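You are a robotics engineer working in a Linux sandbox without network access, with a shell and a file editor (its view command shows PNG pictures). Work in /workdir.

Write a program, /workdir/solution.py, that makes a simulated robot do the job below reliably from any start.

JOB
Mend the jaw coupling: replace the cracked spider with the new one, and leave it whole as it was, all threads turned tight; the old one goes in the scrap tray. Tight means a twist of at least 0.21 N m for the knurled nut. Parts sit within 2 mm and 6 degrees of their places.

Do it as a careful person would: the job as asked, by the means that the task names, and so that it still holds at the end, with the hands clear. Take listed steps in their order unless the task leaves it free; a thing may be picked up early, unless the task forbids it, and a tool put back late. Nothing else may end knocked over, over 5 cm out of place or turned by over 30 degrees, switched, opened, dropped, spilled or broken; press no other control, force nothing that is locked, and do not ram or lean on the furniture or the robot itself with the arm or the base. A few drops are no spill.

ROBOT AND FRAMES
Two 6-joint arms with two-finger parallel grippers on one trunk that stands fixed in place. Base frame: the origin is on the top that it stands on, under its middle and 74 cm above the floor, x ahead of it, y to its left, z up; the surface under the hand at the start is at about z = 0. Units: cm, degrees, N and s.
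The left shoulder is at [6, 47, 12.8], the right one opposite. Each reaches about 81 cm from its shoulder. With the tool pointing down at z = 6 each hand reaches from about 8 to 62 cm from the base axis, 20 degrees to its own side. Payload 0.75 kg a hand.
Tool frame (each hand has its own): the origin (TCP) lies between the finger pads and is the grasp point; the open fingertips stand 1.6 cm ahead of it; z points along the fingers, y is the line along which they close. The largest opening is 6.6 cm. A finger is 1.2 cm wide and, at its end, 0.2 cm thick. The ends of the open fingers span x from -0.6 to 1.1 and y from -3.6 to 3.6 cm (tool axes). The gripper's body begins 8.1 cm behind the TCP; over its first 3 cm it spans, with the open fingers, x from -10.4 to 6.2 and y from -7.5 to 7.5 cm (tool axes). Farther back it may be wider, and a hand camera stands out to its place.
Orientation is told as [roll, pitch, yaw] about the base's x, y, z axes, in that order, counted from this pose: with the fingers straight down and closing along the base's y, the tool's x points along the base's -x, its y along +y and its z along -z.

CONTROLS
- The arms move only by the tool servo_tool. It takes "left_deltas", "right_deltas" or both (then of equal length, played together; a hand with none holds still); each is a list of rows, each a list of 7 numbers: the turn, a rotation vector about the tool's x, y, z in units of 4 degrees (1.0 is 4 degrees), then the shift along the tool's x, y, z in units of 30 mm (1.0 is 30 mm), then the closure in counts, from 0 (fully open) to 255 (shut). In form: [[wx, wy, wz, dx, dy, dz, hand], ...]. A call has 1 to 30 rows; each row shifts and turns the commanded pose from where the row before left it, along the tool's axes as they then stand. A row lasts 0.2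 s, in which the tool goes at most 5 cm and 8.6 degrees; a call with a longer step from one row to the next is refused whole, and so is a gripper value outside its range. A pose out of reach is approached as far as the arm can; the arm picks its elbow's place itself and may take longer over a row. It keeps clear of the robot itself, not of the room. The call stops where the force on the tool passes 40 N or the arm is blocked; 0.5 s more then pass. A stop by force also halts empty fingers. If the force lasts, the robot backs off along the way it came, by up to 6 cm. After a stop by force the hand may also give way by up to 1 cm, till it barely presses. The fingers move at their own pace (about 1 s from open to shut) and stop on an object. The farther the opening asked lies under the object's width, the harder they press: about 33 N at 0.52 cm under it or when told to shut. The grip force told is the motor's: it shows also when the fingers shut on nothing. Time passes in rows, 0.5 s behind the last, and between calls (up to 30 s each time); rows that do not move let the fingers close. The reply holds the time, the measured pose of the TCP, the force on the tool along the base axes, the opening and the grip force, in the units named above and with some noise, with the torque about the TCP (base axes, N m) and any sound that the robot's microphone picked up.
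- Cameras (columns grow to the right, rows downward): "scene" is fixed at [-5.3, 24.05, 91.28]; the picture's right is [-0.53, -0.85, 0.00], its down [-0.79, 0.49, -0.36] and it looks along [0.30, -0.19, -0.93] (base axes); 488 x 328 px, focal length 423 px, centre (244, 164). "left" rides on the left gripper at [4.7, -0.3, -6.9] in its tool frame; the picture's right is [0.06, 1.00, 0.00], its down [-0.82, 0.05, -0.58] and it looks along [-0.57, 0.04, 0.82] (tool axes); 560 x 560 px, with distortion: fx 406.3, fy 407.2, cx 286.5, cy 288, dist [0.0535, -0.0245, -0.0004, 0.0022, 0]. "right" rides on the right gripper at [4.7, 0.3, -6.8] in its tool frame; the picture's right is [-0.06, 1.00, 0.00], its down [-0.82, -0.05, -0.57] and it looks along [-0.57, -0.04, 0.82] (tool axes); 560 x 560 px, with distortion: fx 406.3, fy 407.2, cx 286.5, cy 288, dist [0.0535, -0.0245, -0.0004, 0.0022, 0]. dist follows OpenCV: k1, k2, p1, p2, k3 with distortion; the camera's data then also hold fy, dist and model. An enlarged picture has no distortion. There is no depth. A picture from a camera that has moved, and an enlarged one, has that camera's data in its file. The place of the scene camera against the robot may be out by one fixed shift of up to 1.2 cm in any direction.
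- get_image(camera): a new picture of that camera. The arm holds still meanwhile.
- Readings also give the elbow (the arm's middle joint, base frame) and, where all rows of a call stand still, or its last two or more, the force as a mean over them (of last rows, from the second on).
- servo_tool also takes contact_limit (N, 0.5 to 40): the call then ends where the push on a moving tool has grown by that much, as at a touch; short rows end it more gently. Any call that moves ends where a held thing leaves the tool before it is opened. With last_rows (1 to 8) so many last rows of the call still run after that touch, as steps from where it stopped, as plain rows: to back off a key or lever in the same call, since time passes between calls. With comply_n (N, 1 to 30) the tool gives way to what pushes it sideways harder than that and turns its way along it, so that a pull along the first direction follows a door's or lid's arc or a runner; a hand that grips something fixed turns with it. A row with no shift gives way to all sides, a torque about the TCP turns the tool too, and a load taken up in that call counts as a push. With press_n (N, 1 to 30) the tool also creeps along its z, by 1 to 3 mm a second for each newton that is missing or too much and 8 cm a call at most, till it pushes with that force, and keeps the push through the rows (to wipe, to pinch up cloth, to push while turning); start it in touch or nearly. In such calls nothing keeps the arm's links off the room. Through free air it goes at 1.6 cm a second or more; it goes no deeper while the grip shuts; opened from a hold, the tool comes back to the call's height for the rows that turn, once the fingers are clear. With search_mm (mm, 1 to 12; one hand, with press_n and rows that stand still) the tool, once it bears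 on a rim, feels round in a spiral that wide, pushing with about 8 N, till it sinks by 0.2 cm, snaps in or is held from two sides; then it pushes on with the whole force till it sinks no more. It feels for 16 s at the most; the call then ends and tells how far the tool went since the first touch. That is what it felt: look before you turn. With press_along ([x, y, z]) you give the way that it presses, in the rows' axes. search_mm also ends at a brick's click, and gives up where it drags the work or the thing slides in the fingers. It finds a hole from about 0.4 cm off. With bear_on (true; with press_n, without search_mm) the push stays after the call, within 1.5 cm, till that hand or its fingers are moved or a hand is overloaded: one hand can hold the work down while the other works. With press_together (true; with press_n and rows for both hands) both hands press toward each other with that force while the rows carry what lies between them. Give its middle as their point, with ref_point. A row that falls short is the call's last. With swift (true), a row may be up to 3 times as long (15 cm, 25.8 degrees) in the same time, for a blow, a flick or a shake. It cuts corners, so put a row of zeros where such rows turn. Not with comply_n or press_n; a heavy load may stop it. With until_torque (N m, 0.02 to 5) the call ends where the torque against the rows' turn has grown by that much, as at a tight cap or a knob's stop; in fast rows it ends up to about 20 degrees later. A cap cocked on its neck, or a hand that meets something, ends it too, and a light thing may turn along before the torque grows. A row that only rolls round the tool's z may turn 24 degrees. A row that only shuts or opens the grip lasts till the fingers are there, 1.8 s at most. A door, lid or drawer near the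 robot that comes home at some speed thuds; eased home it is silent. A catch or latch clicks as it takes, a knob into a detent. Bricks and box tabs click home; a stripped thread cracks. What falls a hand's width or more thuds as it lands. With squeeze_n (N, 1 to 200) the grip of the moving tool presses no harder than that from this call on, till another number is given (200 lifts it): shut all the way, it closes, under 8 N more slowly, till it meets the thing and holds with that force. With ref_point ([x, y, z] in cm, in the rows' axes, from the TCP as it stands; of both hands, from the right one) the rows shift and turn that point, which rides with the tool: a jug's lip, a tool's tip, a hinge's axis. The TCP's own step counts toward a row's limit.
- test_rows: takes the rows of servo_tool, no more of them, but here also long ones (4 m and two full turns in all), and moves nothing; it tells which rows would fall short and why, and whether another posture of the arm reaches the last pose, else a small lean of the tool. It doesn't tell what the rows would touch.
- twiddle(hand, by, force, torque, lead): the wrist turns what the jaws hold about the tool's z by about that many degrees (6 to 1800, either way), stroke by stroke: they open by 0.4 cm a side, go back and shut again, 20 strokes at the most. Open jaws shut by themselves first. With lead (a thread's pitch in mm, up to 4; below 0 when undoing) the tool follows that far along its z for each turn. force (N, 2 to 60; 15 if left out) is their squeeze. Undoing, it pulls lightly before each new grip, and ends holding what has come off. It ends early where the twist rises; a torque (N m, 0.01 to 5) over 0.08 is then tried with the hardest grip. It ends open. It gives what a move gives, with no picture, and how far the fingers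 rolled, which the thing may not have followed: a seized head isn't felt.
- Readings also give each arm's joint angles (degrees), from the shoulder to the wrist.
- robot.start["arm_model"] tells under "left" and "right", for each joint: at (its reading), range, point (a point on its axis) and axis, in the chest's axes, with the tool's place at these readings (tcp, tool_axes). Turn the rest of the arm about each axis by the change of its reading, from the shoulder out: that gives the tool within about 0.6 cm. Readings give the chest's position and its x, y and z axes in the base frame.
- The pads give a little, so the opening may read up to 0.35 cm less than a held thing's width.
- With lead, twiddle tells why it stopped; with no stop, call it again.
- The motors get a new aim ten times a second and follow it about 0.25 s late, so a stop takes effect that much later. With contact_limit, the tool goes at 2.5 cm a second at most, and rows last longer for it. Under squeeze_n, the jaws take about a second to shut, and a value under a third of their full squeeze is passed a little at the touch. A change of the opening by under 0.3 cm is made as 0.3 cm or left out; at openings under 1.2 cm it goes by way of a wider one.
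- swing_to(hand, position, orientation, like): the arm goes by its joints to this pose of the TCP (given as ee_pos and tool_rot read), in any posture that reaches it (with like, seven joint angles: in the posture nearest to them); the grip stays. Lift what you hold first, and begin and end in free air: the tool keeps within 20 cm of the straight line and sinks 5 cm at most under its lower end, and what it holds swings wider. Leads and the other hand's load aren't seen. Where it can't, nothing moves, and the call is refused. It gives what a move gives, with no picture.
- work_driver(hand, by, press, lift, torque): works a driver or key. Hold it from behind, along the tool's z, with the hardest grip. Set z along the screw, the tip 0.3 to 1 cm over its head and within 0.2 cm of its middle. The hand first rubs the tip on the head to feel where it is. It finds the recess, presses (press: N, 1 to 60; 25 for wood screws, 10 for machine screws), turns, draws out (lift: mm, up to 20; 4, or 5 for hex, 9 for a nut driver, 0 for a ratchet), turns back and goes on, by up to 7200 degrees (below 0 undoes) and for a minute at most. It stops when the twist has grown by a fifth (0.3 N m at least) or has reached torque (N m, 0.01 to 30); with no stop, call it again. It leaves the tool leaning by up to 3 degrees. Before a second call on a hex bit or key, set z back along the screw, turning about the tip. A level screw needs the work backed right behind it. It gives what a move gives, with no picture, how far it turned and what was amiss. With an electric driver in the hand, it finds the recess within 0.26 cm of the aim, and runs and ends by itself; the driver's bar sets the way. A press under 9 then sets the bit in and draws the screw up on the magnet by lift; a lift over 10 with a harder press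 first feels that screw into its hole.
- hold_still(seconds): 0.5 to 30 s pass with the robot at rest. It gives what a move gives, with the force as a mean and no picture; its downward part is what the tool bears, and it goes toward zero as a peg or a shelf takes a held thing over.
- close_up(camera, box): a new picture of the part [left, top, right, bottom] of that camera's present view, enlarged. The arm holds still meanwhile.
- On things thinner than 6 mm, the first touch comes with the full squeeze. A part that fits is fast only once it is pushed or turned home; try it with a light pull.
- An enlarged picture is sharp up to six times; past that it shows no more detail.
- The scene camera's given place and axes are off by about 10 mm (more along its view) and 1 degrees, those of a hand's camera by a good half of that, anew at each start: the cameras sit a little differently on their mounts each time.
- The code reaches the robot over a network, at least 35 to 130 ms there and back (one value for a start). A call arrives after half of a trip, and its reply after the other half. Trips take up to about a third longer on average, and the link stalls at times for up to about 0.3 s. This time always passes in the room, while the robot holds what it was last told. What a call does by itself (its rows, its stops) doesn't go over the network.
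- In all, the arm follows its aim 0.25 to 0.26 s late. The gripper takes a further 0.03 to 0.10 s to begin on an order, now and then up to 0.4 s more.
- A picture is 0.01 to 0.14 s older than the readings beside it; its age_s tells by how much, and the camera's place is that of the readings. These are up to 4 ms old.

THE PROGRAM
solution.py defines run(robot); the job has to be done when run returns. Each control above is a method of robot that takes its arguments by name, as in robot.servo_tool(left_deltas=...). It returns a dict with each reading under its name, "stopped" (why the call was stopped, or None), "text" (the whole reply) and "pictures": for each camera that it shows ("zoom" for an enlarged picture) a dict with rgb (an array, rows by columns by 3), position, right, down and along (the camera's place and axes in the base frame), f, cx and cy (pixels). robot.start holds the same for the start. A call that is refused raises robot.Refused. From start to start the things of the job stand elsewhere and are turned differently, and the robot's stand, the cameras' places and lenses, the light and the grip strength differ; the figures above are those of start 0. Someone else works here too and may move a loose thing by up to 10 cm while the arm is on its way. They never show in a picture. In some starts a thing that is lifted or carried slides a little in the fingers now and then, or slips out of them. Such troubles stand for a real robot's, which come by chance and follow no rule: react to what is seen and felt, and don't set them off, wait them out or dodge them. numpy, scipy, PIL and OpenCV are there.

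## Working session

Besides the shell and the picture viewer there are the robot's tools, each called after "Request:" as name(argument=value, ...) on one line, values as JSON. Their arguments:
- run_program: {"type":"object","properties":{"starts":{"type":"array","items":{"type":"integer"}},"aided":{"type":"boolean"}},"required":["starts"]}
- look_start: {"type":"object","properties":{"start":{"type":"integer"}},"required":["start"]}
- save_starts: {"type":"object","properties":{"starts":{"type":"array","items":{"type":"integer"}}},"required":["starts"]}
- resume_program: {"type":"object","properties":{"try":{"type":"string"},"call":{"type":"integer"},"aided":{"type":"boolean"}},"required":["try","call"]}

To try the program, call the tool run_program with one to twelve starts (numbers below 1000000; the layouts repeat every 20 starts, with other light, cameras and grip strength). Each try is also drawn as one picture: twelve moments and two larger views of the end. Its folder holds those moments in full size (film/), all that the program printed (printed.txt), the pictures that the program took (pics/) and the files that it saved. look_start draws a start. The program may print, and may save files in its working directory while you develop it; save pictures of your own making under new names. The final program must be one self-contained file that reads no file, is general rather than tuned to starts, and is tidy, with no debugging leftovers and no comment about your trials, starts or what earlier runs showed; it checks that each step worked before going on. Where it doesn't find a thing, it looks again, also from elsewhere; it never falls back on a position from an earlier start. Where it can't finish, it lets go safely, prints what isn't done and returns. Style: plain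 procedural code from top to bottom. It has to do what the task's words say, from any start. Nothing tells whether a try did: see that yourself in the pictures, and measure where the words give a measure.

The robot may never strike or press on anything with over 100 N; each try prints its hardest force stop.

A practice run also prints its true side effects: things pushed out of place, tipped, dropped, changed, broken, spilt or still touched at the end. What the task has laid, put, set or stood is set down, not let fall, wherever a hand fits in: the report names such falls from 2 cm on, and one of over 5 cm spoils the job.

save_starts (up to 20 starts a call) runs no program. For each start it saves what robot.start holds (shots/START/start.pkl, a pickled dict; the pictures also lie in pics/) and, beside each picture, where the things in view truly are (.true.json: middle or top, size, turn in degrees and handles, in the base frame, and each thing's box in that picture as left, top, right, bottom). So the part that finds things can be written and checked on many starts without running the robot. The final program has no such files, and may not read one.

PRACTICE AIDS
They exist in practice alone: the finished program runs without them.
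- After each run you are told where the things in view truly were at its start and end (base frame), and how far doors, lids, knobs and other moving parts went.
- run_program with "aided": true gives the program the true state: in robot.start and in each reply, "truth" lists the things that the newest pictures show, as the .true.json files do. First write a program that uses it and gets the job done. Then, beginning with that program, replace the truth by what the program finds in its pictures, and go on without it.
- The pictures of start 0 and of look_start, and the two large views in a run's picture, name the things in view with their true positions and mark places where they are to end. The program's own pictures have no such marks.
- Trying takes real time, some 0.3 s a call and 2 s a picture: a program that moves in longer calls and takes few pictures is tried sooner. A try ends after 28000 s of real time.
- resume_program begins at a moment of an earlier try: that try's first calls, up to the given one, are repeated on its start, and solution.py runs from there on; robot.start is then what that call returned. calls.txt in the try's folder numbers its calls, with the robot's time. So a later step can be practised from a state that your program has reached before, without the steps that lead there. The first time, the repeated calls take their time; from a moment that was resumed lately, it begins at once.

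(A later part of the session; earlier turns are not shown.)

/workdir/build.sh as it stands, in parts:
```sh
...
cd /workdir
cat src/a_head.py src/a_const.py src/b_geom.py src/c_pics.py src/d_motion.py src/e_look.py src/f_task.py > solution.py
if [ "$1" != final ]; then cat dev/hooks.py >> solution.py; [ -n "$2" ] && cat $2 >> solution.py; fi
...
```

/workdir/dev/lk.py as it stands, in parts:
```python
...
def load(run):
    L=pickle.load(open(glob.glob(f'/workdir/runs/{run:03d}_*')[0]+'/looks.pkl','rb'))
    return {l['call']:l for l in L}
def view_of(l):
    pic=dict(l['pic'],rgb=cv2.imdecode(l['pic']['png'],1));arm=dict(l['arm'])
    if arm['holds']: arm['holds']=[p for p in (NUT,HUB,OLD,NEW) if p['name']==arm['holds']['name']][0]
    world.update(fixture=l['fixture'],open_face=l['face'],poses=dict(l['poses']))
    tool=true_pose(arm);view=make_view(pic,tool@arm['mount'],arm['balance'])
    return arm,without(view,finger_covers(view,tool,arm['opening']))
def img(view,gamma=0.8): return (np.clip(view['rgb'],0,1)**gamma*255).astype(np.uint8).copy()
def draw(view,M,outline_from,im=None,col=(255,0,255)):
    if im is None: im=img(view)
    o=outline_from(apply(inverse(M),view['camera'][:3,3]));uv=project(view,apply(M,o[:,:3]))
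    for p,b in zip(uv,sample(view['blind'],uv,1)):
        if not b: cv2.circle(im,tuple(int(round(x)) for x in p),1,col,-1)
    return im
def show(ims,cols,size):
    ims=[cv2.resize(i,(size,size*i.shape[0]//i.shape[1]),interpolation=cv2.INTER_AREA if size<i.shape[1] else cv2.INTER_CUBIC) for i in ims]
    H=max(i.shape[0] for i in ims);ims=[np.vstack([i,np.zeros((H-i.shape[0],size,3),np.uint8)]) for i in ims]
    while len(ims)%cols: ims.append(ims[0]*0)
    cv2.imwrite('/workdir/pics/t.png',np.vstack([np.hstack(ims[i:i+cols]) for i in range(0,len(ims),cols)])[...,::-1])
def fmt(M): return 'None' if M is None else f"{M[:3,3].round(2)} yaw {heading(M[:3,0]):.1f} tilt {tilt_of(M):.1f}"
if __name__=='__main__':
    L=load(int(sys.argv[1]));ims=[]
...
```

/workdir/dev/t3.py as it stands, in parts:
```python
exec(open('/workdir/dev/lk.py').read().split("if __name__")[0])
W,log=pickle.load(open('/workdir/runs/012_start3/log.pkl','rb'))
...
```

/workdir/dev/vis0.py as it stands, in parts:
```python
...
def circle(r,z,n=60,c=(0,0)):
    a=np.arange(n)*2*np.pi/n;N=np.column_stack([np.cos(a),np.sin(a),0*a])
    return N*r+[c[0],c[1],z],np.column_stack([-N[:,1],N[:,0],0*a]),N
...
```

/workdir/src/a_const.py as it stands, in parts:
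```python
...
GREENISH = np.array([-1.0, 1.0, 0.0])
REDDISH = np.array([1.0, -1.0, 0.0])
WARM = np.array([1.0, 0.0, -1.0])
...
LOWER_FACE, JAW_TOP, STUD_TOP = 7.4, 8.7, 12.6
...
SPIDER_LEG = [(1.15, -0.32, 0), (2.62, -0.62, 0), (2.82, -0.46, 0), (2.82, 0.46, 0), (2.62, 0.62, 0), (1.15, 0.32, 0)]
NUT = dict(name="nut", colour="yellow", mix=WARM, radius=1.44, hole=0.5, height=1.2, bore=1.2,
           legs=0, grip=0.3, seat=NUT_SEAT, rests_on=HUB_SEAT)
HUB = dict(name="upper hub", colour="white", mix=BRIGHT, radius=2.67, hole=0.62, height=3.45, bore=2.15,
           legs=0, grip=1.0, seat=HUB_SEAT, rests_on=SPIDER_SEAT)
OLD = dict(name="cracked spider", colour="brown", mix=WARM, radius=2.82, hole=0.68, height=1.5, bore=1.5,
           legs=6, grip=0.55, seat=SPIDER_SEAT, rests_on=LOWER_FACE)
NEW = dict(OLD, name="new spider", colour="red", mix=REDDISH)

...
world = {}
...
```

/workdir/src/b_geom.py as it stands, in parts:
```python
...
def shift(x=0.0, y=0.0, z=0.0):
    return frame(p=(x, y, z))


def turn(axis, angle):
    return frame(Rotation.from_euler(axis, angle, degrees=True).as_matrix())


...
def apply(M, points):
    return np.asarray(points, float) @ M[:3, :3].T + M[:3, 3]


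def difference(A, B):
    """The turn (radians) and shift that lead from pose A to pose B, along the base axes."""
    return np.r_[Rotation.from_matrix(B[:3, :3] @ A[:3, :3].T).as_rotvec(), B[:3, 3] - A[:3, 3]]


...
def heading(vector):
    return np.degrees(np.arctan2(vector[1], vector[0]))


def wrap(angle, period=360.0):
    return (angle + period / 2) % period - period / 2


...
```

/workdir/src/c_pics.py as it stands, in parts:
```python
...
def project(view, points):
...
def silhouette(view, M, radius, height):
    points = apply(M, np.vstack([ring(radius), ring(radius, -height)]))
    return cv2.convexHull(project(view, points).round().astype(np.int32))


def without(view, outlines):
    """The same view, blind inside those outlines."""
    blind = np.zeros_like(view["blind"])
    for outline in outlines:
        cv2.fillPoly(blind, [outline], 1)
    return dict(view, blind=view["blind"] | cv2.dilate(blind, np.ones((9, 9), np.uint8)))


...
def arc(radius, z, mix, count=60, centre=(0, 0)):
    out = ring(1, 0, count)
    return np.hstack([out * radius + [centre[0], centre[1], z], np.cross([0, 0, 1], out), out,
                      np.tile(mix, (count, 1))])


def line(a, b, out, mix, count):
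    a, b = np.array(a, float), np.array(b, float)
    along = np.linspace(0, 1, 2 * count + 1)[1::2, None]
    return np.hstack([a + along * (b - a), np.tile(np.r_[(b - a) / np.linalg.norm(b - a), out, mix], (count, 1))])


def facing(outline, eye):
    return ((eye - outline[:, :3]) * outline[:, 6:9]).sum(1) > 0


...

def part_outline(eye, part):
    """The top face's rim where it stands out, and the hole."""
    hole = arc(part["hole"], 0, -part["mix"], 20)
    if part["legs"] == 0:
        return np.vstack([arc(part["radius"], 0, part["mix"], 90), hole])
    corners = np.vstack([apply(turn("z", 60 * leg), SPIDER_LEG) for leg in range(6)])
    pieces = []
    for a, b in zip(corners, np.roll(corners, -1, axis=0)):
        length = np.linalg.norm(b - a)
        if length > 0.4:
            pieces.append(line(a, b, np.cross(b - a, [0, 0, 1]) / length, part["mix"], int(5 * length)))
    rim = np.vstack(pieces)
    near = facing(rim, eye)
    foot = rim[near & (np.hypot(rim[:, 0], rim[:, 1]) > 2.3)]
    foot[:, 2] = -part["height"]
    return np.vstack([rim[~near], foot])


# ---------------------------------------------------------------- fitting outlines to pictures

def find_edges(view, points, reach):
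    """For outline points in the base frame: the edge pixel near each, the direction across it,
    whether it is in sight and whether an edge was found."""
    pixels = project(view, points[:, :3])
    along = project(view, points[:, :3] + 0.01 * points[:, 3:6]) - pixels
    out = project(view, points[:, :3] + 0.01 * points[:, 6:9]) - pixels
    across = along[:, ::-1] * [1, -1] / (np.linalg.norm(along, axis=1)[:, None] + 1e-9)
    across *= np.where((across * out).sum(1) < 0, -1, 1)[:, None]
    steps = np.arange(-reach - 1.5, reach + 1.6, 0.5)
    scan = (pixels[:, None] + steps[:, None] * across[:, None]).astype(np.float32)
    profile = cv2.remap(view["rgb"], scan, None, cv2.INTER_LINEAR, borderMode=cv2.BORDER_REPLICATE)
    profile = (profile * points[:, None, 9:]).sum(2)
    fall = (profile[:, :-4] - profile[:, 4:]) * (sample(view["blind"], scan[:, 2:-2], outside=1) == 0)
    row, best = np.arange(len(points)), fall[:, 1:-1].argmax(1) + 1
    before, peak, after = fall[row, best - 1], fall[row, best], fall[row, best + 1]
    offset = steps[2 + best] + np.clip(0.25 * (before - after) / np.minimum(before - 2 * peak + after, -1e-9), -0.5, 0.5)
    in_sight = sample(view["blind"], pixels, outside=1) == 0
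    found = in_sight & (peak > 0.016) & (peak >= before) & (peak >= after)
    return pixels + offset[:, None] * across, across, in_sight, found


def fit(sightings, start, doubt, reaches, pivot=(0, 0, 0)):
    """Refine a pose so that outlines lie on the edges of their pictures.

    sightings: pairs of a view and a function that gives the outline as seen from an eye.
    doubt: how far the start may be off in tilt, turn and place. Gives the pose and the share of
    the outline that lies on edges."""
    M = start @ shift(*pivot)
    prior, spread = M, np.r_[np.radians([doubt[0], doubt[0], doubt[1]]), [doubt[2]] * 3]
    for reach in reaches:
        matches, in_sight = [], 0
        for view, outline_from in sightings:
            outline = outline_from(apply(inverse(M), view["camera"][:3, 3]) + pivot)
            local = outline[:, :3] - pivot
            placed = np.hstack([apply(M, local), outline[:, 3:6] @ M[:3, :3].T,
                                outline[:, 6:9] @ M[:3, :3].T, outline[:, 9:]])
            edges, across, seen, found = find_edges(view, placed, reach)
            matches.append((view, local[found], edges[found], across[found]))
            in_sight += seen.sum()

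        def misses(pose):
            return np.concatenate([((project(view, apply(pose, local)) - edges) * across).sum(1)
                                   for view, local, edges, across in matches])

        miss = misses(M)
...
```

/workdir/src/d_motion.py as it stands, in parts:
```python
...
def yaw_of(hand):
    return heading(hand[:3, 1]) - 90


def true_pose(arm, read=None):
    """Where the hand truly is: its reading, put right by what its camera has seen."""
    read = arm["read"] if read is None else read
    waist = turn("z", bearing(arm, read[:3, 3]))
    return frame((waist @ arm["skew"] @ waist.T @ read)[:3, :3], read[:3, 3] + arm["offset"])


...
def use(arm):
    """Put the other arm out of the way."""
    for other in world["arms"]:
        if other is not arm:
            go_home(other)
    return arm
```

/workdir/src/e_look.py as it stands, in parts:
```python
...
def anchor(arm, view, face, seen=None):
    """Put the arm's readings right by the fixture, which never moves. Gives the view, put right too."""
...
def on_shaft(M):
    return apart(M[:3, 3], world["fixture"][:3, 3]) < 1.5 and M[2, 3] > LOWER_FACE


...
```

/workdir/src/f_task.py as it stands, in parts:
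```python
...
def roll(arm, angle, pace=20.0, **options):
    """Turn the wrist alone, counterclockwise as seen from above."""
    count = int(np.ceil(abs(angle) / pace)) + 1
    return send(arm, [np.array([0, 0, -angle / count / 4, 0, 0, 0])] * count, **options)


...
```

Request:
run_program(starts=[1,3], aided=true)

```text
start 1: the program ran to its end; ended at 197 s after 200 calls; force stops 0; side effects: none; picture: runs/013_start1/film.png
truly, at the start (base frame, cm): new spider middle [19.8, -20.6, 0.8], turned 111.0 degrees; upper coupling hub middle [34.0, -5.0, 9.4], turned -90.0 degrees; knurled nut middle [34.0, -5.0, 11.7], turned -90.0 degrees; cracked spider middle [34.0, -5.0, 8.2], turned -90.0 degrees; scrap top [30.7, 17.1, 0.4], turned -59.0 degrees; scrap tray middle [30.7, 17.1, 1.5], turned -59.0 degrees; leaflet middle [57.0, -5.9, 13.3], turned -108.0 degrees
truly, at the end (base frame, cm): new spider middle [19.8, -20.6, 0.8], turned 111.0 degrees; upper coupling hub middle [34.0, -5.0, 9.4], turned -90.0 degrees; knurled nut middle [34.0, -5.0, 11.7], turned -90.0 degrees; cracked spider middle [34.0, -5.0, 8.2], turned -90.0 degrees; scrap top [30.7, 17.1, 0.4], turned -59.0 degrees; scrap tray middle [30.7, 17.1, 1.5], turned -59.0 degrees
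[200 197s] end; cpu 1

start 3: the program ran to its end; ended at 194 s after 200 calls; force stops 0; side effects: none; picture: runs/013_start3/film.png
truly, at the start (base frame, cm): new spider middle [20.4, -11.6, 0.8], turned 135.0 degrees; upper coupling hub middle [29.0, 0.0, 9.4], turned -90.0 degrees; knurled nut middle [29.0, 0.0, 11.7], turned -90.0 degrees; cracked spider middle [29.0, 0.0, 8.2], turned -90.0 degrees; scrap top [29.2, 16.4, 0.4], turned -92.0 degrees; scrap tray middle [29.2, 16.4, 1.5], turned -92.0 degrees; leaflet middle [53.9, 5.5, 13.3], turned -100.0 degrees
truly, at the end (base frame, cm): new spider middle [20.4, -11.6, 0.8], turned 135.0 degrees; upper coupling hub middle [29.0, 0.0, 9.4], turned -90.0 degrees; knurled nut middle [29.0, 0.0, 11.7], turned -90.0 degrees; cracked spider middle [29.0, 0.0, 8.2], turned -90.0 degrees; scrap top [29.2, 16.4, 0.4], turned -92.0 degrees; scrap tray middle [29.2, 16.4, 1.5], turned -92.0 degrees; leaflet middle [53.9, 5.5, 13.3], turned -100.0 degrees
[200 194s] end; cpu 1
```

```bash
cd /workdir && cat > dev/t4.py <<'E'
exec(open('/workdir/dev/lk.py').read().split("if __name__")[0])
import matplotlib; matplotlib.use('Agg'); import matplotlib.pyplot as plt
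fig,ax=plt.subplots(4,4,figsize=(16,12))
r=0
for st in (1,3):
  for log in pickle.load(open(f'/workdir/runs/013_start{st}/log.pkl','rb')):
    lag=np.array([np.degrees(np.linalg.solve(J,difference(read,aim))) for _,aim,read,J,q,t in log])
    dq=np.array([np.zeros(6)]+[np.degrees(np.linalg.solve(b[3],difference(a[2],b[2]))) for a,b in zip(log,log[1:])])
    tag=np.array([l[0] for l in log])
    for c,j in enumerate((0,1,2,4)):
        for t,col in (('step','b'),('still','r'),('long','g')):
            m=tag==t; ax[r,c].plot(np.clip(dq[m,j],-1,1),lag[m,j],col+'.')
        ax[r,c].grid();ax[r,c].set_title(f'start{st} arm{r%2} joint{j}')
    r+=1
plt.tight_layout();plt.savefig('/workdir/pics/t.png',dpi=80)
E
rm -f pics/t.png; python dev/t4.py
```

```text
Traceback (most recent call last):
  File "/workdir/dev/t4.py", line 2, in <module>
    import matplotlib; matplotlib.use('Agg'); import matplotlib.pyplot as plt
    ^^^^^^^^^^^^^^^^^
ModuleNotFoundError: No module named 'matplotlib'
```

```bash
cd /workdir && cat > dev/t4.py <<'E'
exec(open('/workdir/dev/lk.py').read().split("if __name__")[0])
rows=[]
for st in (1,3):
  for a,log in enumerate(pickle.load(open(f'/workdir/runs/013_start{st}/log.pkl','rb'))):
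    lag=np.array([np.degrees(np.linalg.solve(J,difference(read,aim))) for _,aim,read,J,q,t in log])
    dq=np.array([np.zeros(6)]+[np.degrees(np.linalg.solve(b[3],difference(a[2],b[2]))) for a,b in zip(log,log[1:])])
    tag=np.array([l[0] for l in log]);row=[]
    for c,j in enumerate((0,1,2,4)):
        im=np.full((260,300,3),255,np.uint8)
        for v in np.arange(-1,1.01,0.25):
            col=(150,150,150) if abs(v)<1e-6 else (225,225,225)
            cv2.line(im,(0,int(130-100*v)),(300,int(130-100*v)),col);cv2.line(im,(int(150+140*v),0),(int(150+140*v),260),col)
        for t,col in (('step',(255,0,0)),('still',(0,0,255)),('long',(0,160,0))):
            for x,y in zip(np.clip(dq[tag==t,j],-1,1),lag[tag==t,j]): cv2.circle(im,(int(150+140*x),int(130-100*y)),2,col,-1)
        cv2.putText(im,f's{st} a{a} j{j}',(3,15),0,0.5,(0,0,0));cv2.rectangle(im,(0,0),(299,259),(0,0,0));row.append(im)
    rows.append(np.hstack(row))
cv2.imwrite('/workdir/pics/t.png',np.vstack(rows))
E
rm -f pics/t.png; python dev/t4.py
```

```text
(no output)
```

View /workdir/pics/t.png

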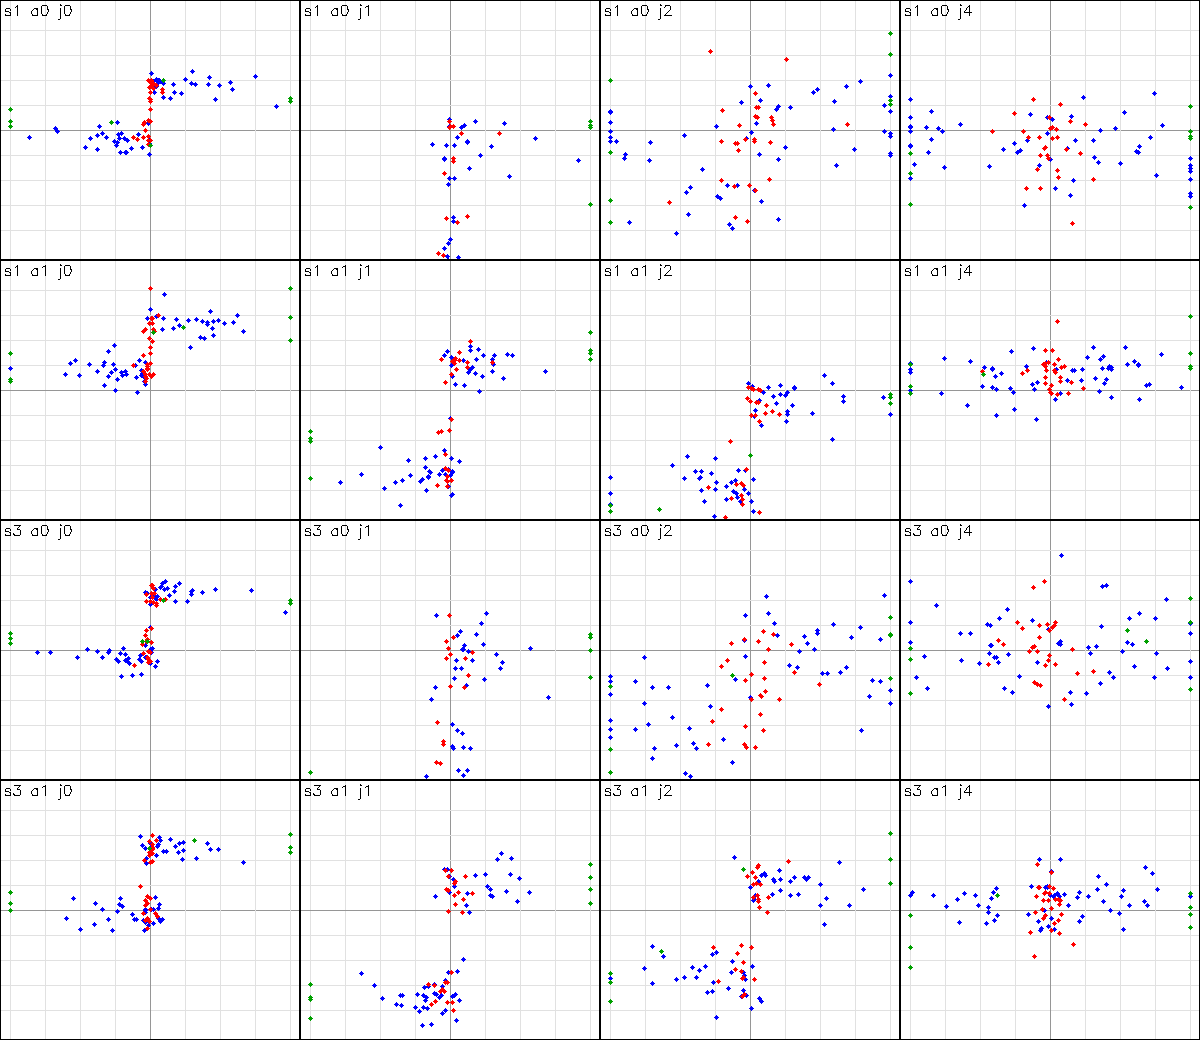

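```bash
cd /workdir && cat > dev/t5.py <<'E'
exec(open('/workdir/dev/lk.py').read().split("if __name__")[0])
from scipy.optimize import least_squares
for st in (1,3):
  for a,log in enumerate(pickle.load(open(f'/workdir/runs/013_start{st}/log.pkl','rb'))):
    log=[l for l in log[:82]]
    aim0,read0,J=log[1][1],log[1][2],log[1][3]
    # joint-space aim by linearisation about each read
    q=np.array([np.array(l[4])[[0,1,3,4,5,6]] for l in log])
    still=np.array([difference(x[2],y[2]) for x,y in zip(log,log[1:]) if y[0]=='still'])
    print('still change: rot',np.degrees(still[:,:3]).std(0).round(3),'pos',still[:,3:].std(0).round(3), 'q',q[1])
    def res(p,full=False):
        b,c,creep=np.radians(p[:6]),np.radians(p[6:12]),p[12]
        out=[]
        for x,y in zip(log[1:],log[2:]):
            J=x[3];lag=np.linalg.solve(J,difference(x[2],y[1]))-c
            dq=lag-np.clip(lag,-b,b)+creep*np.clip(lag,-b,b)
            e=J@dq-difference(x[2],y[2]);out.append(np.r_[e[:3]*10,e[3:]])
        return np.array(out) if full else np.ravel(out)
    lag=np.array([np.degrees(np.linalg.solve(l[3],difference(l[2],l[1]))) for l in log])
    r=least_squares(res,np.r_[0.3,0.55,0.45,0.1,0.1,0.15,lag.mean(0),0.02],loss='soft_l1',f_scale=0.05)
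    e=res(r.x,True);print(st,a,'band',r.x[:6].round(2),'centre',r.x[6:12].round(2),'creep',r.x[12].round(3),'rms rot',np.degrees(e[:,:3]/10).std(0).round(2),'pos',e[:,3:].std(0).round(3))
    if a==0 and st==1:
        for l,g in zip(log[20:50],lag[20:50]): print(l[0],l[2][:3,3].round(2),np.array(l[4])[[0,1,3,5]],(l[1][:3,3]-l[2][:3,3]).round(2),g[[0,1,2,4]].round(2))
E
python dev/t5.py
```

```text
still change: rot [0.047 0.108 0.053] pos [0.036 0.033 0.052] q [ 0.3 34.5 54.7  0.2 91.6  0.1]
1 0 band [0.31 0.81 0.39 0.11 0.06 0.28] centre [ 0.19 -0.96 -0.03 -0.93 -0.23  0.06] creep 0.08 rms rot [0.09 0.19 0.12] pos [0.06  0.053 0.11 ]
step [ 57.8  -46.91  14.45] [ 0.2 34.3 55.3 90.5] [ 0.21 -0.49  1.76] [-0.22 -1.53 -0.71 -0.01]
step [ 57.36 -46.99  14.25] [-0.1 34.4 55.5 91.5] [-0.05 -0.43 -0.  ] [-0.22 -0.12  0.21 -0.07]
step [ 57.63 -46.81  14.63] [ 0.  34.4 54.9 91.4] [0.18 0.16 1.33] [ 0.5  -1.31 -0.31 -0.35]
still [ 57.68 -46.8   14.78] [ 0.  34.3 54.6 91.5] [0.13 0.15 1.18] [ 0.49 -1.25 -0.11 -0.4 ]
step [ 57.24 -46.95  14.26] [-0.1 34.4 55.6 91.8] [-0.05 -0.42  0.01] [-0.04 -0.15  0.25 -0.11]
step [ 57.74 -46.71  14.52] [ 0.2 34.7 54.5 91.5] [0.19 0.16 0.32] [ 0.59 -0.47  0.19 -0.76]
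step [ 57.25 -46.52  13.96] [ 0.5 34.5 55.9 91.5] [-0.14  0.07  1.34] [ 0.45 -1.6   0.19  0.13]
still [ 57.23 -46.51  13.98] [ 0.5 34.5 56.  91.5] [-0.12  0.06  1.32] [ 0.44 -1.55  0.13  0.13]
step [ 57.69 -46.73  14.75] [ 0.2 34.4 54.6 91.5] [ 0.15 -0.3   1.53] [ 0.03 -1.7  -0.01 -0.58]
step [ 57.58 -46.66  14.2 ] [ 0.2 34.4 55.7 90.8] [-0.12 -0.46  0.31] [-0.14 -0.54  0.33 -0.02]
step [ 57.38 -46.61  14.3 ] [ 0.3 34.4 55.4 91.6] [0.2  0.13 0.77] [ 0.46 -0.48 -0.66  0.04]
still [ 57.4  -46.53  14.39] [ 0.4 34.4 55.3 91.7] [0.18 0.05 0.68] [ 0.37 -0.44 -0.56  0.  ]
step [ 57.47 -46.88  14.32] [ 0.1 34.4 55.4 91.3] [-0.13 -0.43  1.36] [-0.07 -1.77  0.44 -0.19]
step [ 57.36 -46.83  14.59] [ 0.3 34.2 55.2 91.9] [0.14 0.07 1.78] [ 0.45 -1.76 -0.39 -0.17]
step [ 57.49 -46.91  14.53] [ 0.1 34.1 55.5 91.1] [-0.11 -0.46  1.34] [-0.19 -1.73  0.4  -0.22]
still [ 57.49 -46.98  14.51] [ 0.  34.1 55.6 91.1] [-0.11 -0.39  1.36] [-0.07 -1.73  0.36 -0.18]
step [ 57.75 -46.43  14.53] [ 0.5 34.  55.6 90.3] [0.2  0.07 0.59] [ 0.44 -0.3  -0.61  0.01]
step [ 57.54 -46.58  14.61] [ 0.4 34.  55.5 91. ] [ 0.21 -0.48  0.4 ] [-0.23  0.11 -0.95  0.37]
step [ 57.51 -46.49  14.33] [ 0.3 34.4 55.3 91.3] [0.23 0.04 0.45] [ 0.43  0.06 -0.98  0.33]
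still [ 57.52 -46.49  14.36] [ 0.4 34.5 55.2 91.4] [0.22 0.04 0.42] [ 0.42  0.04 -0.88  0.25]
step [ 57.81 -46.54  14.84] [ 0.3 34.5 54.3 91.5] [ 0.17 -0.47  1.21] [-0.18 -1.27 -0.12 -0.5 ]
step [ 57.26 -46.74  13.93] [ 0.4 34.5 55.9 91.5] [-0.02  0.    0.15] [ 0.33 -0.13 -0.07  0.11]
step [ 57.25 -46.45  14.03] [ 0.4 34.4 55.9 91.5] [0.08 0.12 1.49] [ 0.48 -1.66 -0.03 -0.3 ]
still [ 57.28 -46.46  14.08] [ 0.4 34.4 55.9 91.4] [0.05 0.13 1.44] [ 0.49 -1.64  0.04 -0.28]
step [ 57.43 -46.83  14.33] [ 0.2 34.3 55.6 91.3] [ 0.28 -0.42  1.65] [-0.08 -1.45 -0.68 -0.22]
step [ 57.63 -46.85  14.65] [ 0.2 34.2 55.1 91.1] [0.18 0.13 1.69] [ 0.49 -1.54 -0.58 -0.1 ]
step [ 57.52 -46.55  14.74] [ 0.3 34.2 55.  91.6] [0.18 0.12 0.25] [ 0.5   0.04 -0.56  0.01]
still [ 57.52 -46.54  14.74] [ 0.3 34.2 54.9 91.6] [0.18 0.11 0.25] [ 0.49  0.04 -0.56  0.01]
step [ 57.34 -46.42  14.75] [ 0.5 34.2 54.9 92.2] [-0.07  0.08  0.79] [ 0.5  -1.13  0.43 -0.33]
step [ 57.41 -46.49  14.16] [ 0.4 34.3 56.  90.9] [-0.04 -0.39  1.36] [-0.1  -1.52 -0.01  0.03]
still change: rot [0.064 0.123 0.038] pos [0.049 0.019 0.033] q [ 0.7  5.2 99.1  0.3 76.3  0.4]
1 1 band [0.31 0.67 0.52 0.1  0.07 0.32] centre [ 0.42 -0.34 -0.5  -1.21  0.12  0.7 ] creep 0.111 rms rot [0.11 0.13 0.12] pos [0.051 0.052 0.044]
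still change: rot [0.052 0.128 0.069] pos [0.042 0.036 0.059] q [ 0.5 34.6 54.2 -0.4 91.9  0.7]
3 0 band [0.37 0.86 0.4  0.13 0.07 0.29] centre [ 0.25 -0.85 -0.36 -1.04  0.02  0.27] creep 0.078 rms rot [0.09 0.2  0.12] pos [0.06  0.046 0.109]
still change: rot [0.031 0.053 0.053] pos [0.026 0.013 0.024] q [ 0.5  5.6 98.7  0.  76.7  0.2]
3 1 band [0.35 0.57 0.49 0.09 0.08 0.31] centre [ 0.27 -0.32 -0.22 -0.87  0.08  0.48] creep -0.016 rms rot [0.09 0.13 0.14] pos [0.04  0.032 0.038]
```

```bash
cd /workdir && cat > dev/t6.py <<'E'
exec(open('/workdir/dev/lk.py').read().split("if __name__")[0])
L=load(11);ims=[]
for c in (39,88,182,238,253,322,352,368):
    arm,v=view_of(L[c]);im=img(v)
    part=NUT if c<300 else OLD
    M=true_pose(arm)@arm['in_hand'] if arm['holds'] else L[c]['poses'][part['name']]
    p=project(v,M[:3,3])[0].astype(int);h=110 if part is NUT else 170
    im=cv2.copyMakeBorder(im,200,200,200,200,0);ims.append(im[p[1]+200-h:p[1]+200+h,p[0]+200-h:p[0]+200+h].copy())
show(ims,4,340)
E
rm -f pics/t.png; python dev/t6.py
```

```text
(no output)
```

View /workdir/pics/t.png

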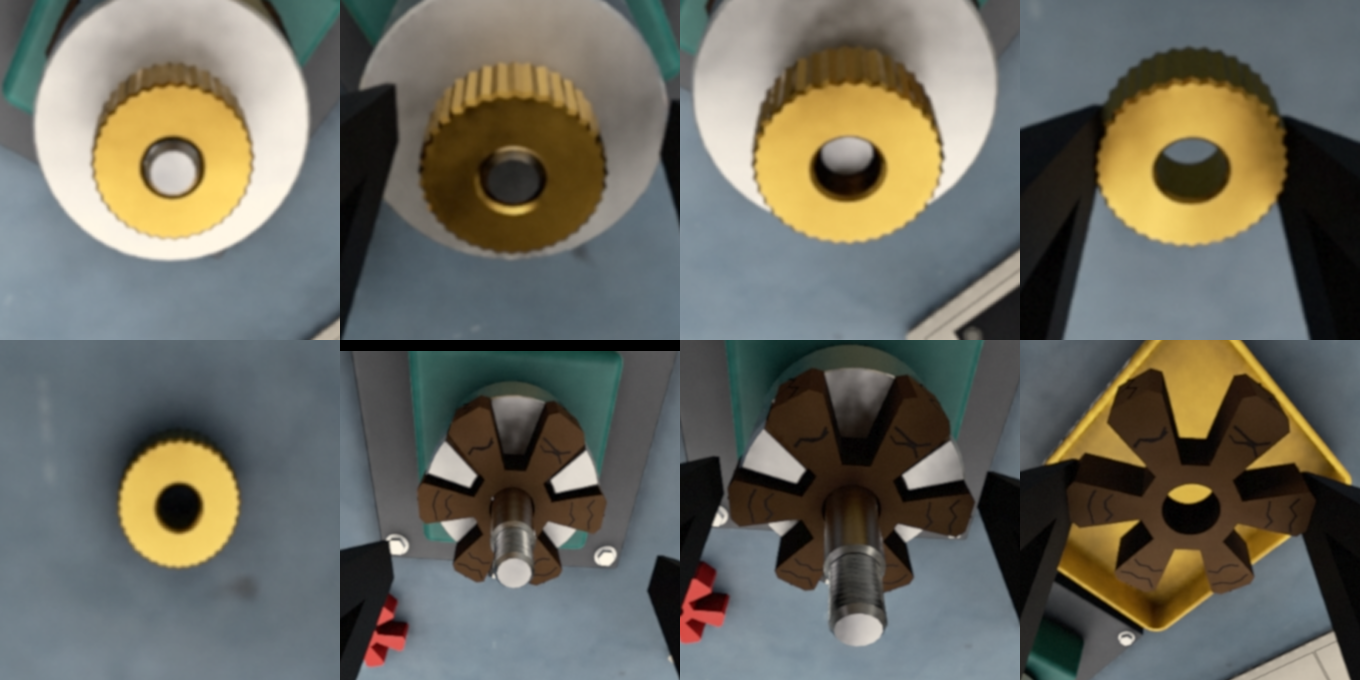

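```bash
cd /workdir && python - <<'E'
import re
p='src/c_pics.py';s=open(p).read()
a=s.index('def part_outline');b=s.index('# ---------------------------------------------------------------- fitting')
s=s[:a]+'''def part_outline(eye, part):
    """The top face's rim where it stands out, the foot where that does, and the hole."""
    hole = arc(part["hole"], 0, -part["mix"], 20)
    if part["legs"]:
        corners, pieces = np.vstack([apply(turn("z", 60 * leg), SPIDER_LEG) for leg in range(6)]), []
        for a, b in zip(corners, np.roll(corners, -1, axis=0)):
            length = np.linalg.norm(b - a)
            if length > 0.4:
                pieces.append(line(a, b, np.cross(b - a, [0, 0, 1]) / length, part["mix"], int(5 * length)))
        rim, hole = np.vstack(pieces), hole[:0]
    else:
        rim = arc(part["radius"], 0, part["mix"], 90)
    if part is HUB:
        return np.vstack([rim, hole])
    near = facing(rim, eye)
    foot = rim[near & (np.hypot(rim[:, 0], rim[:, 1]) > part["radius"] - 0.1)]
    foot[:, 2] = -part["foot"]
    return np.vstack([rim[~near], foot, hole])


'''+s[b:]
open(p,'w').write(s)
p='src/a_const.py';s=open(p).read()
s=s.replace('REDDISH = np.array([1.0, -1.0, 0.0])','DARK_RED = np.array([2, -4, -1]) / 3')
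s=s.replace('colour="brown", mix=WARM','colour="brown", mix=DARK_RED').replace(', colour="red", mix=REDDISH',', colour="red"')
s=s.replace('height=1.2, bore=1.2,','height=1.2, foot=1.15, bore=1.2,').replace('height=1.5, bore=1.5,','height=1.5, foot=1.5, bore=1.5,')
open(p,'w').write(s)
E
cat > dev/t7.py <<'E'
exec(open('/workdir/dev/lk.py').read().split("if __name__")[0])
L=load(11)
def run(calls,part,tilt=3):
  out=[]
  for c in calls:
    arm,v=view_of(L[c]);tr=[t for t in L[c]['truth'] if t['name'].endswith(part['name'][-6:]) and t['name'][0]!='n'][0]
    if arm['holds']: g=true_pose(arm)@arm['in_hand']
    else:
        g=L[c]['poses'][part['name']]
        if on_shaft(g):
            v=anchor(arm,v,L[c]['face']);g=shift(*world['fixture'][:2,3],tr['centre'][2]+part['height']/2)
            if part is OLD: v=without(v,[silhouette(v,world['fixture']@shift(z=STUD_TOP),0.5,STUD_TOP-g[2,3])])
    M,q=fit([(v,lambda e:part_outline(e,part))],g,(tilt,10 if part['legs'] else .01,1),(14,7,3.5,2.5,2))
    tool=true_pose(arm);W=turn('z',yaw_of(tool))[:3,:3]
    out.append(np.r_[q,W.T@(M[:3,3]-g[:3,3]),np.degrees(W.T@M[:3,2])[:2],wrap(heading(M[:3,0])-heading(world['fixture'][:3,0]),60)])
  return np.array(out)
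if __name__=='__main__':
  for foot in (1.05,1.12,1.2):
    for r in (1.42,1.45):
        NUT['foot']=foot;NUT['radius']=r
        o=run([39,46,58,68,79,88,93,101,108,119,129,140,154,156,168,182,192,201,214,224,230],NUT,6);print(foot,r,o.mean(0).round(2),o.std(0).round(2))
  NUT['foot']=1.12;NUT['radius']=1.44
  print(run([39,88,182,238,253],NUT).round(2))
  print(run([322,324,327,342,349,352,365,368,371,382,385,395],OLD).round(2))
E
python dev/t7.py
```

```text
1.05 1.42 [ 0.77  0.13  0.01 -0.1   3.14 -0.52  0.52] [0.14 0.37 0.05 0.46 5.71 1.38 0.22]
1.05 1.45 [ 0.77  0.17  0.01 -0.23  2.34 -0.92  0.51] [0.1  0.36 0.05 0.46 5.84 1.58 0.22]
1.12 1.42 [ 0.78  0.13  0.01 -0.15  1.55 -0.69  0.46] [0.15 0.37 0.05 0.5  5.08 1.43 0.2 ]
1.12 1.45 [ 0.78  0.18  0.01 -0.26  1.36 -0.97  0.46] [0.12 0.35 0.05 0.49 5.42 1.69 0.2 ]
1.2 1.42 [ 0.77  0.12  0.01 -0.18 -0.14 -0.66  0.42] [0.15 0.36 0.05 0.53 3.99 1.02 0.12]
1.2 1.45 [ 0.76  0.22  0.02 -0.33  0.51 -0.85  0.44] [0.14 0.35 0.05 0.54 4.58 1.26 0.17]
[[  0.48   0.69   0.09  -1.18   1.94   0.57   0.38]
 [  0.86   0.01  -0.02   0.04   1.19  -1.46   0.38]
 [  0.84  -0.11  -0.     0.07  -3.89   0.37   0.42]
 [  0.81  -0.1   -0.03   0.07  -3.76  -2.23 -29.4 ]
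 [  0.57   0.49   0.24  -1.45  -0.07  -0.98  29.42]]
[[  0.71  -0.    -0.    -0.    -0.29  -0.01  -0.18]
 [  0.71   0.02  -0.01   0.    -0.07  -0.2   -0.2 ]
 [  0.71   0.02  -0.01  -0.     0.06  -0.04  -0.26]
 [  0.7    0.05   0.    -0.     0.13   0.66  -0.77]
 [  0.59   0.06  -0.07   0.09   2.27  -1.02  -0.39]
 [  0.49   0.08  -0.04   0.07   2.15  -0.47   0.29]
 [  0.91   0.     0.01  -0.02   2.45   0.07 -16.28]
 [  0.77   0.    -0.     0.01   3.73  -0.14 -20.96]
 [  0.69   0.    -0.     0.01  -0.99   0.    29.99]
 [  0.61   0.14   0.1   -1.38   0.01  -0.4  -29.63]
 [  0.71   0.     0.     0.04  -0.16   0.18 -29.87]
 [  0.71  -0.06  -0.04  -0.01  -0.04   0.12 -29.79]]
```

```bash
cd /workdir && cat > dev/t8.py <<'E'
exec(open('/workdir/dev/lk.py').read().split("if __name__")[0])
L=load(11);ims=[]
for c in (39,182,238,253,352,368,382,395):
    arm,v=view_of(L[c]);part=NUT if c<300 else OLD
    tr=[t for t in L[c]['truth'] if t['name'].endswith(part['name'][-6:]) and t['name'][0]!='n'][0]
    if arm['holds']: g=true_pose(arm)@arm['in_hand']
    else:
        g=L[c]['poses'][part['name']]
        if on_shaft(g):
            v=anchor(arm,v,L[c]['face']);g=shift(*world['fixture'][:2,3],tr['centre'][2]+part['height']/2)
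        else: g=L[c+3 if c+3 in L else c]['poses'][part['name']]
    p=project(v,g[:3,3])[0].astype(int);h=110 if part is NUT else 170
    rgb=v['rgb'];
    ch=(rgb[...,0]-rgb[...,2])/(rgb.sum(2)+0.1)
    for im in (draw(v,g,lambda e:part_outline(e,part)),np.repeat(np.uint8(np.clip(128+300*ch,0,255))[...,None],3,2)):
        im=cv2.copyMakeBorder(im,200,200,200,200,0);ims.append(im[p[1]+200-h:p[1]+200+h,p[0]+200-h:p[0]+200+h].copy())
show(ims,4,300)
E
rm -f pics/t.png; python dev/t8.py
```

```text
(no output)
```

View /workdir/pics/t.png

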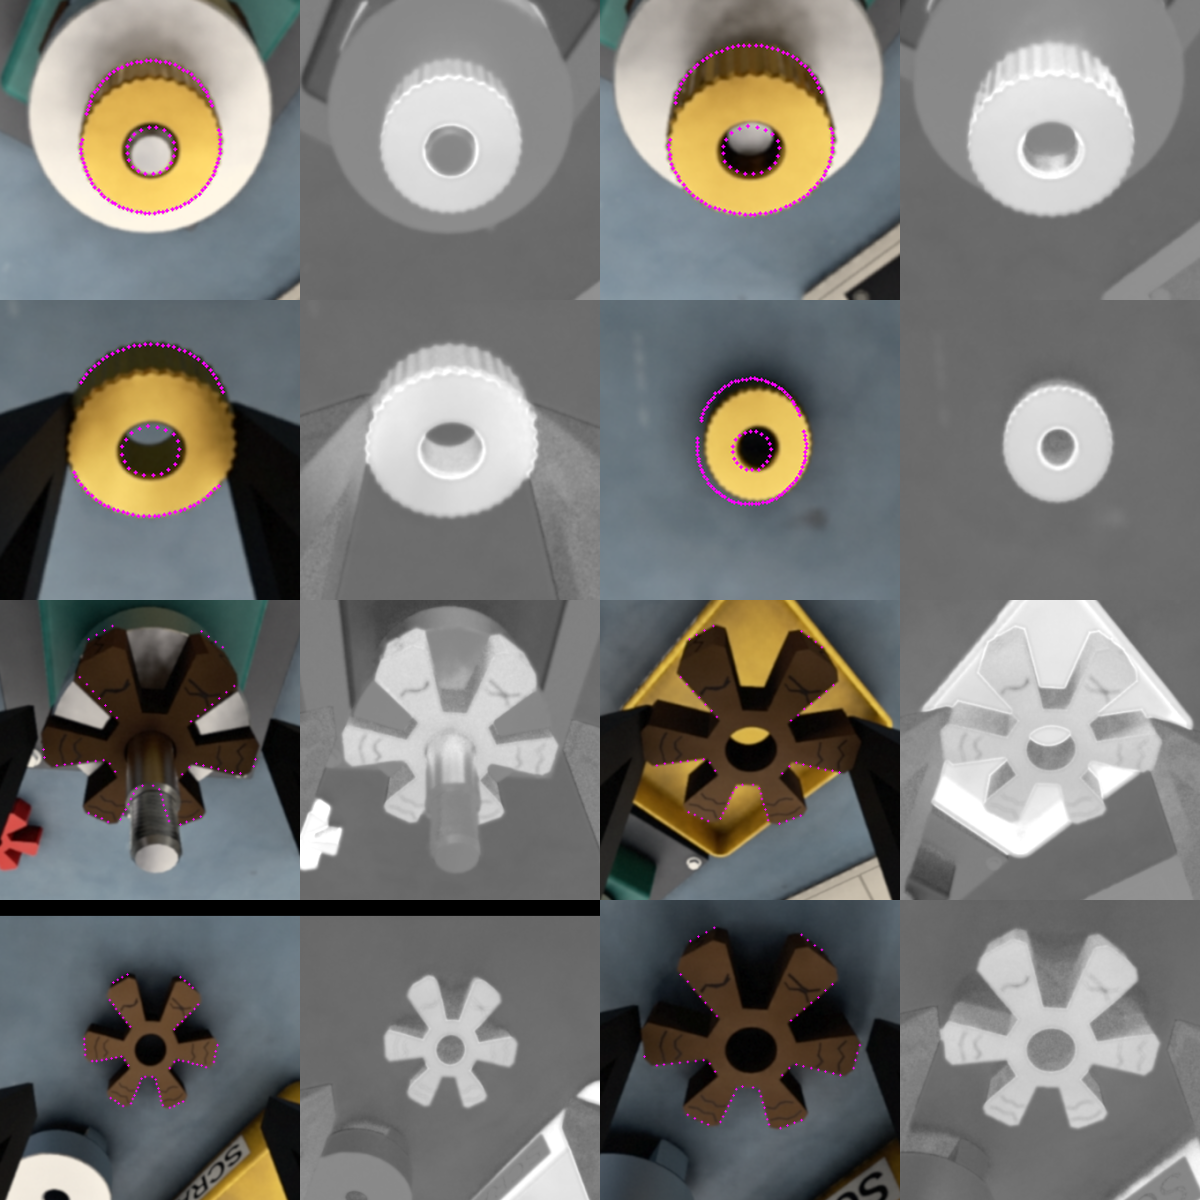

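```bash
cd /workdir && python - <<'E'
p='src/c_pics.py';s=open(p).read()
a=s.index('def part_outline');b=s.index('# ---------------------------------------------------------------- fitting')
s=s[:a]+'''def part_outline(eye, part):
    """The top face's rim and its hole; of a spider, the edges that stand out against the ground."""
    if not part["legs"]:
        return np.vstack([arc(part["radius"], 0, part["mix"], 90), arc(part["hole"], 0, -part["mix"], 20)])
    corners, pieces = np.vstack([apply(turn("z", 60 * leg), SPIDER_LEG) for leg in range(6)]), []
    for a, b in zip(corners, np.roll(corners, -1, axis=0)):
        length = np.linalg.norm(b - a)
        if length > 0.4:
            pieces.append(line(a, b, np.cross(b - a, [0, 0, 1]) / length, part["mix"], int(7 * length)))
    rim = np.vstack(pieces)
    near = facing(rim, eye)
    foot = rim[near & (np.hypot(rim[:, 0], rim[:, 1]) > part["radius"] - 0.1)]
    foot[:, 2] = -part["height"]
    return np.vstack([rim[~near], foot])


'''+s[b:]
s=s.replace('''def find_edges(view, points, reach):
    """For outline points in the base frame: the edge pixel near each, the direction across it,
    whether it is in sight and whether an edge was found."""''','''def find_edges(view, points, reach, reverse):
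    """For outline points in the base frame: the edge pixel near each, the direction across it,
    whether it is in sight and whether an edge was found. An edge that runs the other way, from
    low to high, counts with the weight `reverse`."""''')
s=s.replace('''    row, best = np.arange(len(points))''','''    fall = np.maximum(fall, -reverse * fall)
    row, best = np.arange(len(points))''')
s=s.replace('def fit(sightings, start, doubt, reaches, pivot=(0, 0, 0)):','def fit(sightings, start, doubt, reaches, pivot=(0, 0, 0), reverse=0.0):').replace('find_edges(view, placed, reach)','find_edges(view, placed, reach, reverse)')
open(p,'w').write(s)
p='src/a_const.py';s=open(p).read()
s=s.replace('DARK_RED = np.array([2, -4, -1]) / 3','REDDISH = np.array([1.0, -1.0, 0.0])')
s=s.replace('colour="brown", mix=DARK_RED','colour="brown", mix=WARM').replace(', colour="red")',', colour="red", mix=REDDISH)')
s=s.replace(' foot=1.15,','').replace(' foot=1.5,','')
open(p,'w').write(s)
E
cat > dev/t7.py <<'E'
exec(open('/workdir/dev/lk.py').read().split("if __name__")[0])
L=load(11)
def run(calls,part,tilt=3,rev=0.5):
  out=[]
  for c in calls:
    arm,v=view_of(L[c]);tr=[t for t in L[c]['truth'] if t['name'].endswith(part['name'][-3:]) and t['name'][0]!='n'][0]
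    if arm['holds']: g=true_pose(arm)@arm['in_hand']
    else:
        g=L[c]['poses'][part['name']]
        if on_shaft(g):
            v=anchor(arm,v,L[c]['face']);g=shift(*world['fixture'][:2,3],tr['centre'][2]+part['height']/2)
            if part is OLD: v=without(v,[silhouette(v,world['fixture']@shift(z=STUD_TOP),0.5,STUD_TOP-g[2,3])])
    M,q=fit([(v,lambda e:part_outline(e,part))],g,(tilt,10 if part['legs'] else .01,1),(14,7,3.5,2.5,2),reverse=rev)
    tool=true_pose(arm);W=turn('z',yaw_of(tool))[:3,:3]
    out.append(np.r_[q,W.T@(M[:3,3]-g[:3,3]),np.degrees(W.T@M[:3,2])[:2],wrap(heading(M[:3,0])-heading(world['fixture'][:3,0]),60)])
  return np.array(out)
if __name__=='__main__':
  for rev in (0,0.5,1):
    for hole in (0.5,0.56):
        NUT['hole']=hole
        o=run([39,46,58,68,79,88,93,101,108,119,129,140,154,156,168,182,192,201,214,224,230],NUT,6,rev);print(rev,hole,o.mean(0).round(2),o.std(0).round(2),o[:,0].min().round(2))
  for rev in (0,.5,1):
    print(run([39,88,182,238,253],NUT,3,rev).round(2))
    print(run([257,261,274,303,318],HUB,3,rev).round(2))
    print(run([322,324,327,342,349,352,365,368,371,382,385,395],OLD,3,rev).round(2))
E
python dev/t7.py
```

```text
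0 0.5 [ 0.77  0.01 -0.    0.01 -0.24 -0.47  0.37] [0.08 0.03 0.02 0.05 0.8  1.07 0.01] 0.65
0 0.56 [ 0.77  0.02 -0.01 -0.   -0.39 -0.79  0.36] [0.13 0.02 0.02 0.03 0.78 1.01 0.01] 0.59
0.5 0.5 [ 0.8   0.04  0.   -0.02  0.68 -0.17  0.38] [0.05 0.05 0.02 0.04 1.24 0.7  0.01] 0.69
0.5 0.56 [ 0.82  0.05  0.   -0.02  0.62 -0.08  0.38] [0.09 0.05 0.01 0.04 1.13 0.69 0.01] 0.65
1 0.5 [ 0.82  0.06  0.01 -0.03  0.93  0.18  0.38] [0.04 0.05 0.01 0.04 0.98 0.23 0.01] 0.71
1 0.56 [ 0.83  0.06  0.01 -0.03  0.84  0.15  0.38] [0.07 0.05 0.01 0.04 1.01 0.33 0.01] 0.72
[[  0.89   0.01   0.    -0.05   0.29   0.25   0.37]
 [  0.63  -0.    -0.03   0.02  -0.32  -1.39   0.36]
 [  0.84   0.01  -0.     0.01  -0.07  -0.1    0.37]
 [  0.76  -0.13  -0.01   0.15  -1.16  -0.31 -29.46]
 [  1.     0.08   0.19  -0.48   0.37   0.5   29.42]]
[[  0.81   0.02   0.02  -0.04   0.28  -0.03   0.37]
 [  0.77   0.02   0.03  -0.05   0.06   0.05   0.37]
 [  0.86   0.03   0.03  -0.05  -0.06   0.07   0.37]
 [  0.71  -0.03   0.04   0.09  -0.48   1.04 -14.75]
 [  0.83  -0.04   0.08  -0.     0.41   0.04 -13.88]]
[[  0.81   0.02  -0.    -0.01   0.68  -0.09  -0.2 ]
 [  0.79   0.04  -0.01  -0.01   0.79   0.02  -0.27]
 [  0.79   0.04  -0.01  -0.02   0.67  -0.01  -0.26]
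 [  0.82   0.06  -0.02  -0.01   0.51  -0.04  -0.3 ]
 [  0.81   0.06  -0.01  -0.01   0.63  -0.15  -0.05]
 [  0.76   0.07  -0.01  -0.01   0.35  -0.22  -0.11]
 [  0.69  -0.07  -0.01   0.09   3.34  -0.41 -15.99]
 [  0.     0.     0.     0.     3.61   0.04 -21.05]
 [  0.99   0.01   0.    -0.    -1.31  -0.2  -29.98]
 [  0.94   0.17   0.11  -1.42   0.38   0.21 -29.7 ]
 [  0.97   0.01   0.     0.03   0.22   0.18 -29.78]
 [  1.    -0.04  -0.04  -0.02   0.31   0.26 -29.85]]
[[  0.89   0.01   0.    -0.05   0.29   0.25   0.37]
 [  0.77   0.12   0.01  -0.08   2.06   0.25   0.39]
 [  0.84   0.01  -0.     0.01  -0.07  -0.1    0.37]
 [  0.76  -0.13  -0.01   0.15  -1.16  -0.31 -29.46]
 [  1.     0.08   0.19  -0.48   0.37   0.5   29.42]]
[[  0.81   0.02   0.02  -0.04   0.28  -0.03   0.37]
 [  0.77   0.02   0.03  -0.05   0.06   0.05   0.37]
 [  0.86   0.03   0.03  -0.05  -0.06   0.07   0.37]
 [  0.71  -0.03   0.04   0.09  -0.48   1.04 -14.75]
 [  0.83  -0.04   0.08  -0.     0.41   0.04 -13.88]]
[[  0.81   0.02  -0.    -0.01   0.68  -0.09  -0.2 ]
 [  0.79   0.04  -0.01  -0.01   0.79   0.02  -0.27]
 [  0.79   0.04  -0.01  -0.02   0.67  -0.01  -0.26]
 [  0.82   0.06  -0.02  -0.01   0.51  -0.04  -0.3 ]
 [  0.81   0.06  -0.01  -0.01   0.63  -0.15  -0.05]
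 [  0.76   0.07  -0.01  -0.01   0.35  -0.22  -0.11]
 [  0.99   0.01   0.01  -0.03   2.39  -0.01 -16.17]
 [  0.82  -0.1   -0.01   0.17   4.62   0.37 -21.01]
 [  0.99   0.01   0.    -0.    -1.31  -0.2  -29.98]
 [  0.94   0.17   0.11  -1.42   0.36   0.21 -29.71]
 [  0.97   0.01   0.     0.03   0.22   0.18 -29.78]
 [  1.    -0.04  -0.04  -0.02   0.31   0.26 -29.85]]
[[  0.89   0.01   0.    -0.05   0.29   0.25   0.37]
 [  0.77   0.12   0.01  -0.08   2.06   0.23   0.39]
 [  0.84   0.01  -0.     0.01  -0.07  -0.1    0.37]
 [  0.76  -0.13  -0.01   0.15  -1.16  -0.31 -29.46]
 [  1.     0.08   0.19  -0.48   0.37   0.5   29.42]]
[[  0.81   0.02   0.02  -0.04   0.29  -0.02   0.37]
 [  0.77   0.02   0.03  -0.05   0.08   0.05   0.37]
 [  0.86   0.03   0.03  -0.05  -0.07   0.07   0.37]
 [  0.71  -0.03   0.04   0.09  -0.45   1.02 -14.75]
 [  0.83  -0.04   0.08  -0.     0.41   0.04 -13.88]]
[[  0.81   0.02  -0.    -0.01   0.68  -0.09  -0.2 ]
 [  0.79   0.04  -0.01  -0.01   0.78   0.06  -0.3 ]
 [  0.79   0.04  -0.01  -0.02   0.67  -0.01  -0.26]
 [  0.82   0.06  -0.02  -0.01   0.52  -0.11  -0.26]
 [  0.81   0.06  -0.01  -0.01   0.63  -0.15  -0.05]
 [  0.77   0.07  -0.01  -0.01   0.41  -0.23  -0.11]
 [  0.99   0.01   0.01  -0.03   2.4   -0.02 -16.18]
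 [  0.97   0.    -0.     0.01   3.74   0.06 -21.03]
 [  0.99   0.01   0.    -0.    -1.31  -0.2  -29.98]
 [  0.94   0.17   0.11  -1.43   0.26   0.29 -29.72]
 [  0.97   0.01   0.     0.03   0.22   0.18 -29.78]
 [  1.    -0.04  -0.04  -0.02   0.31   0.26 -29.85]]
```

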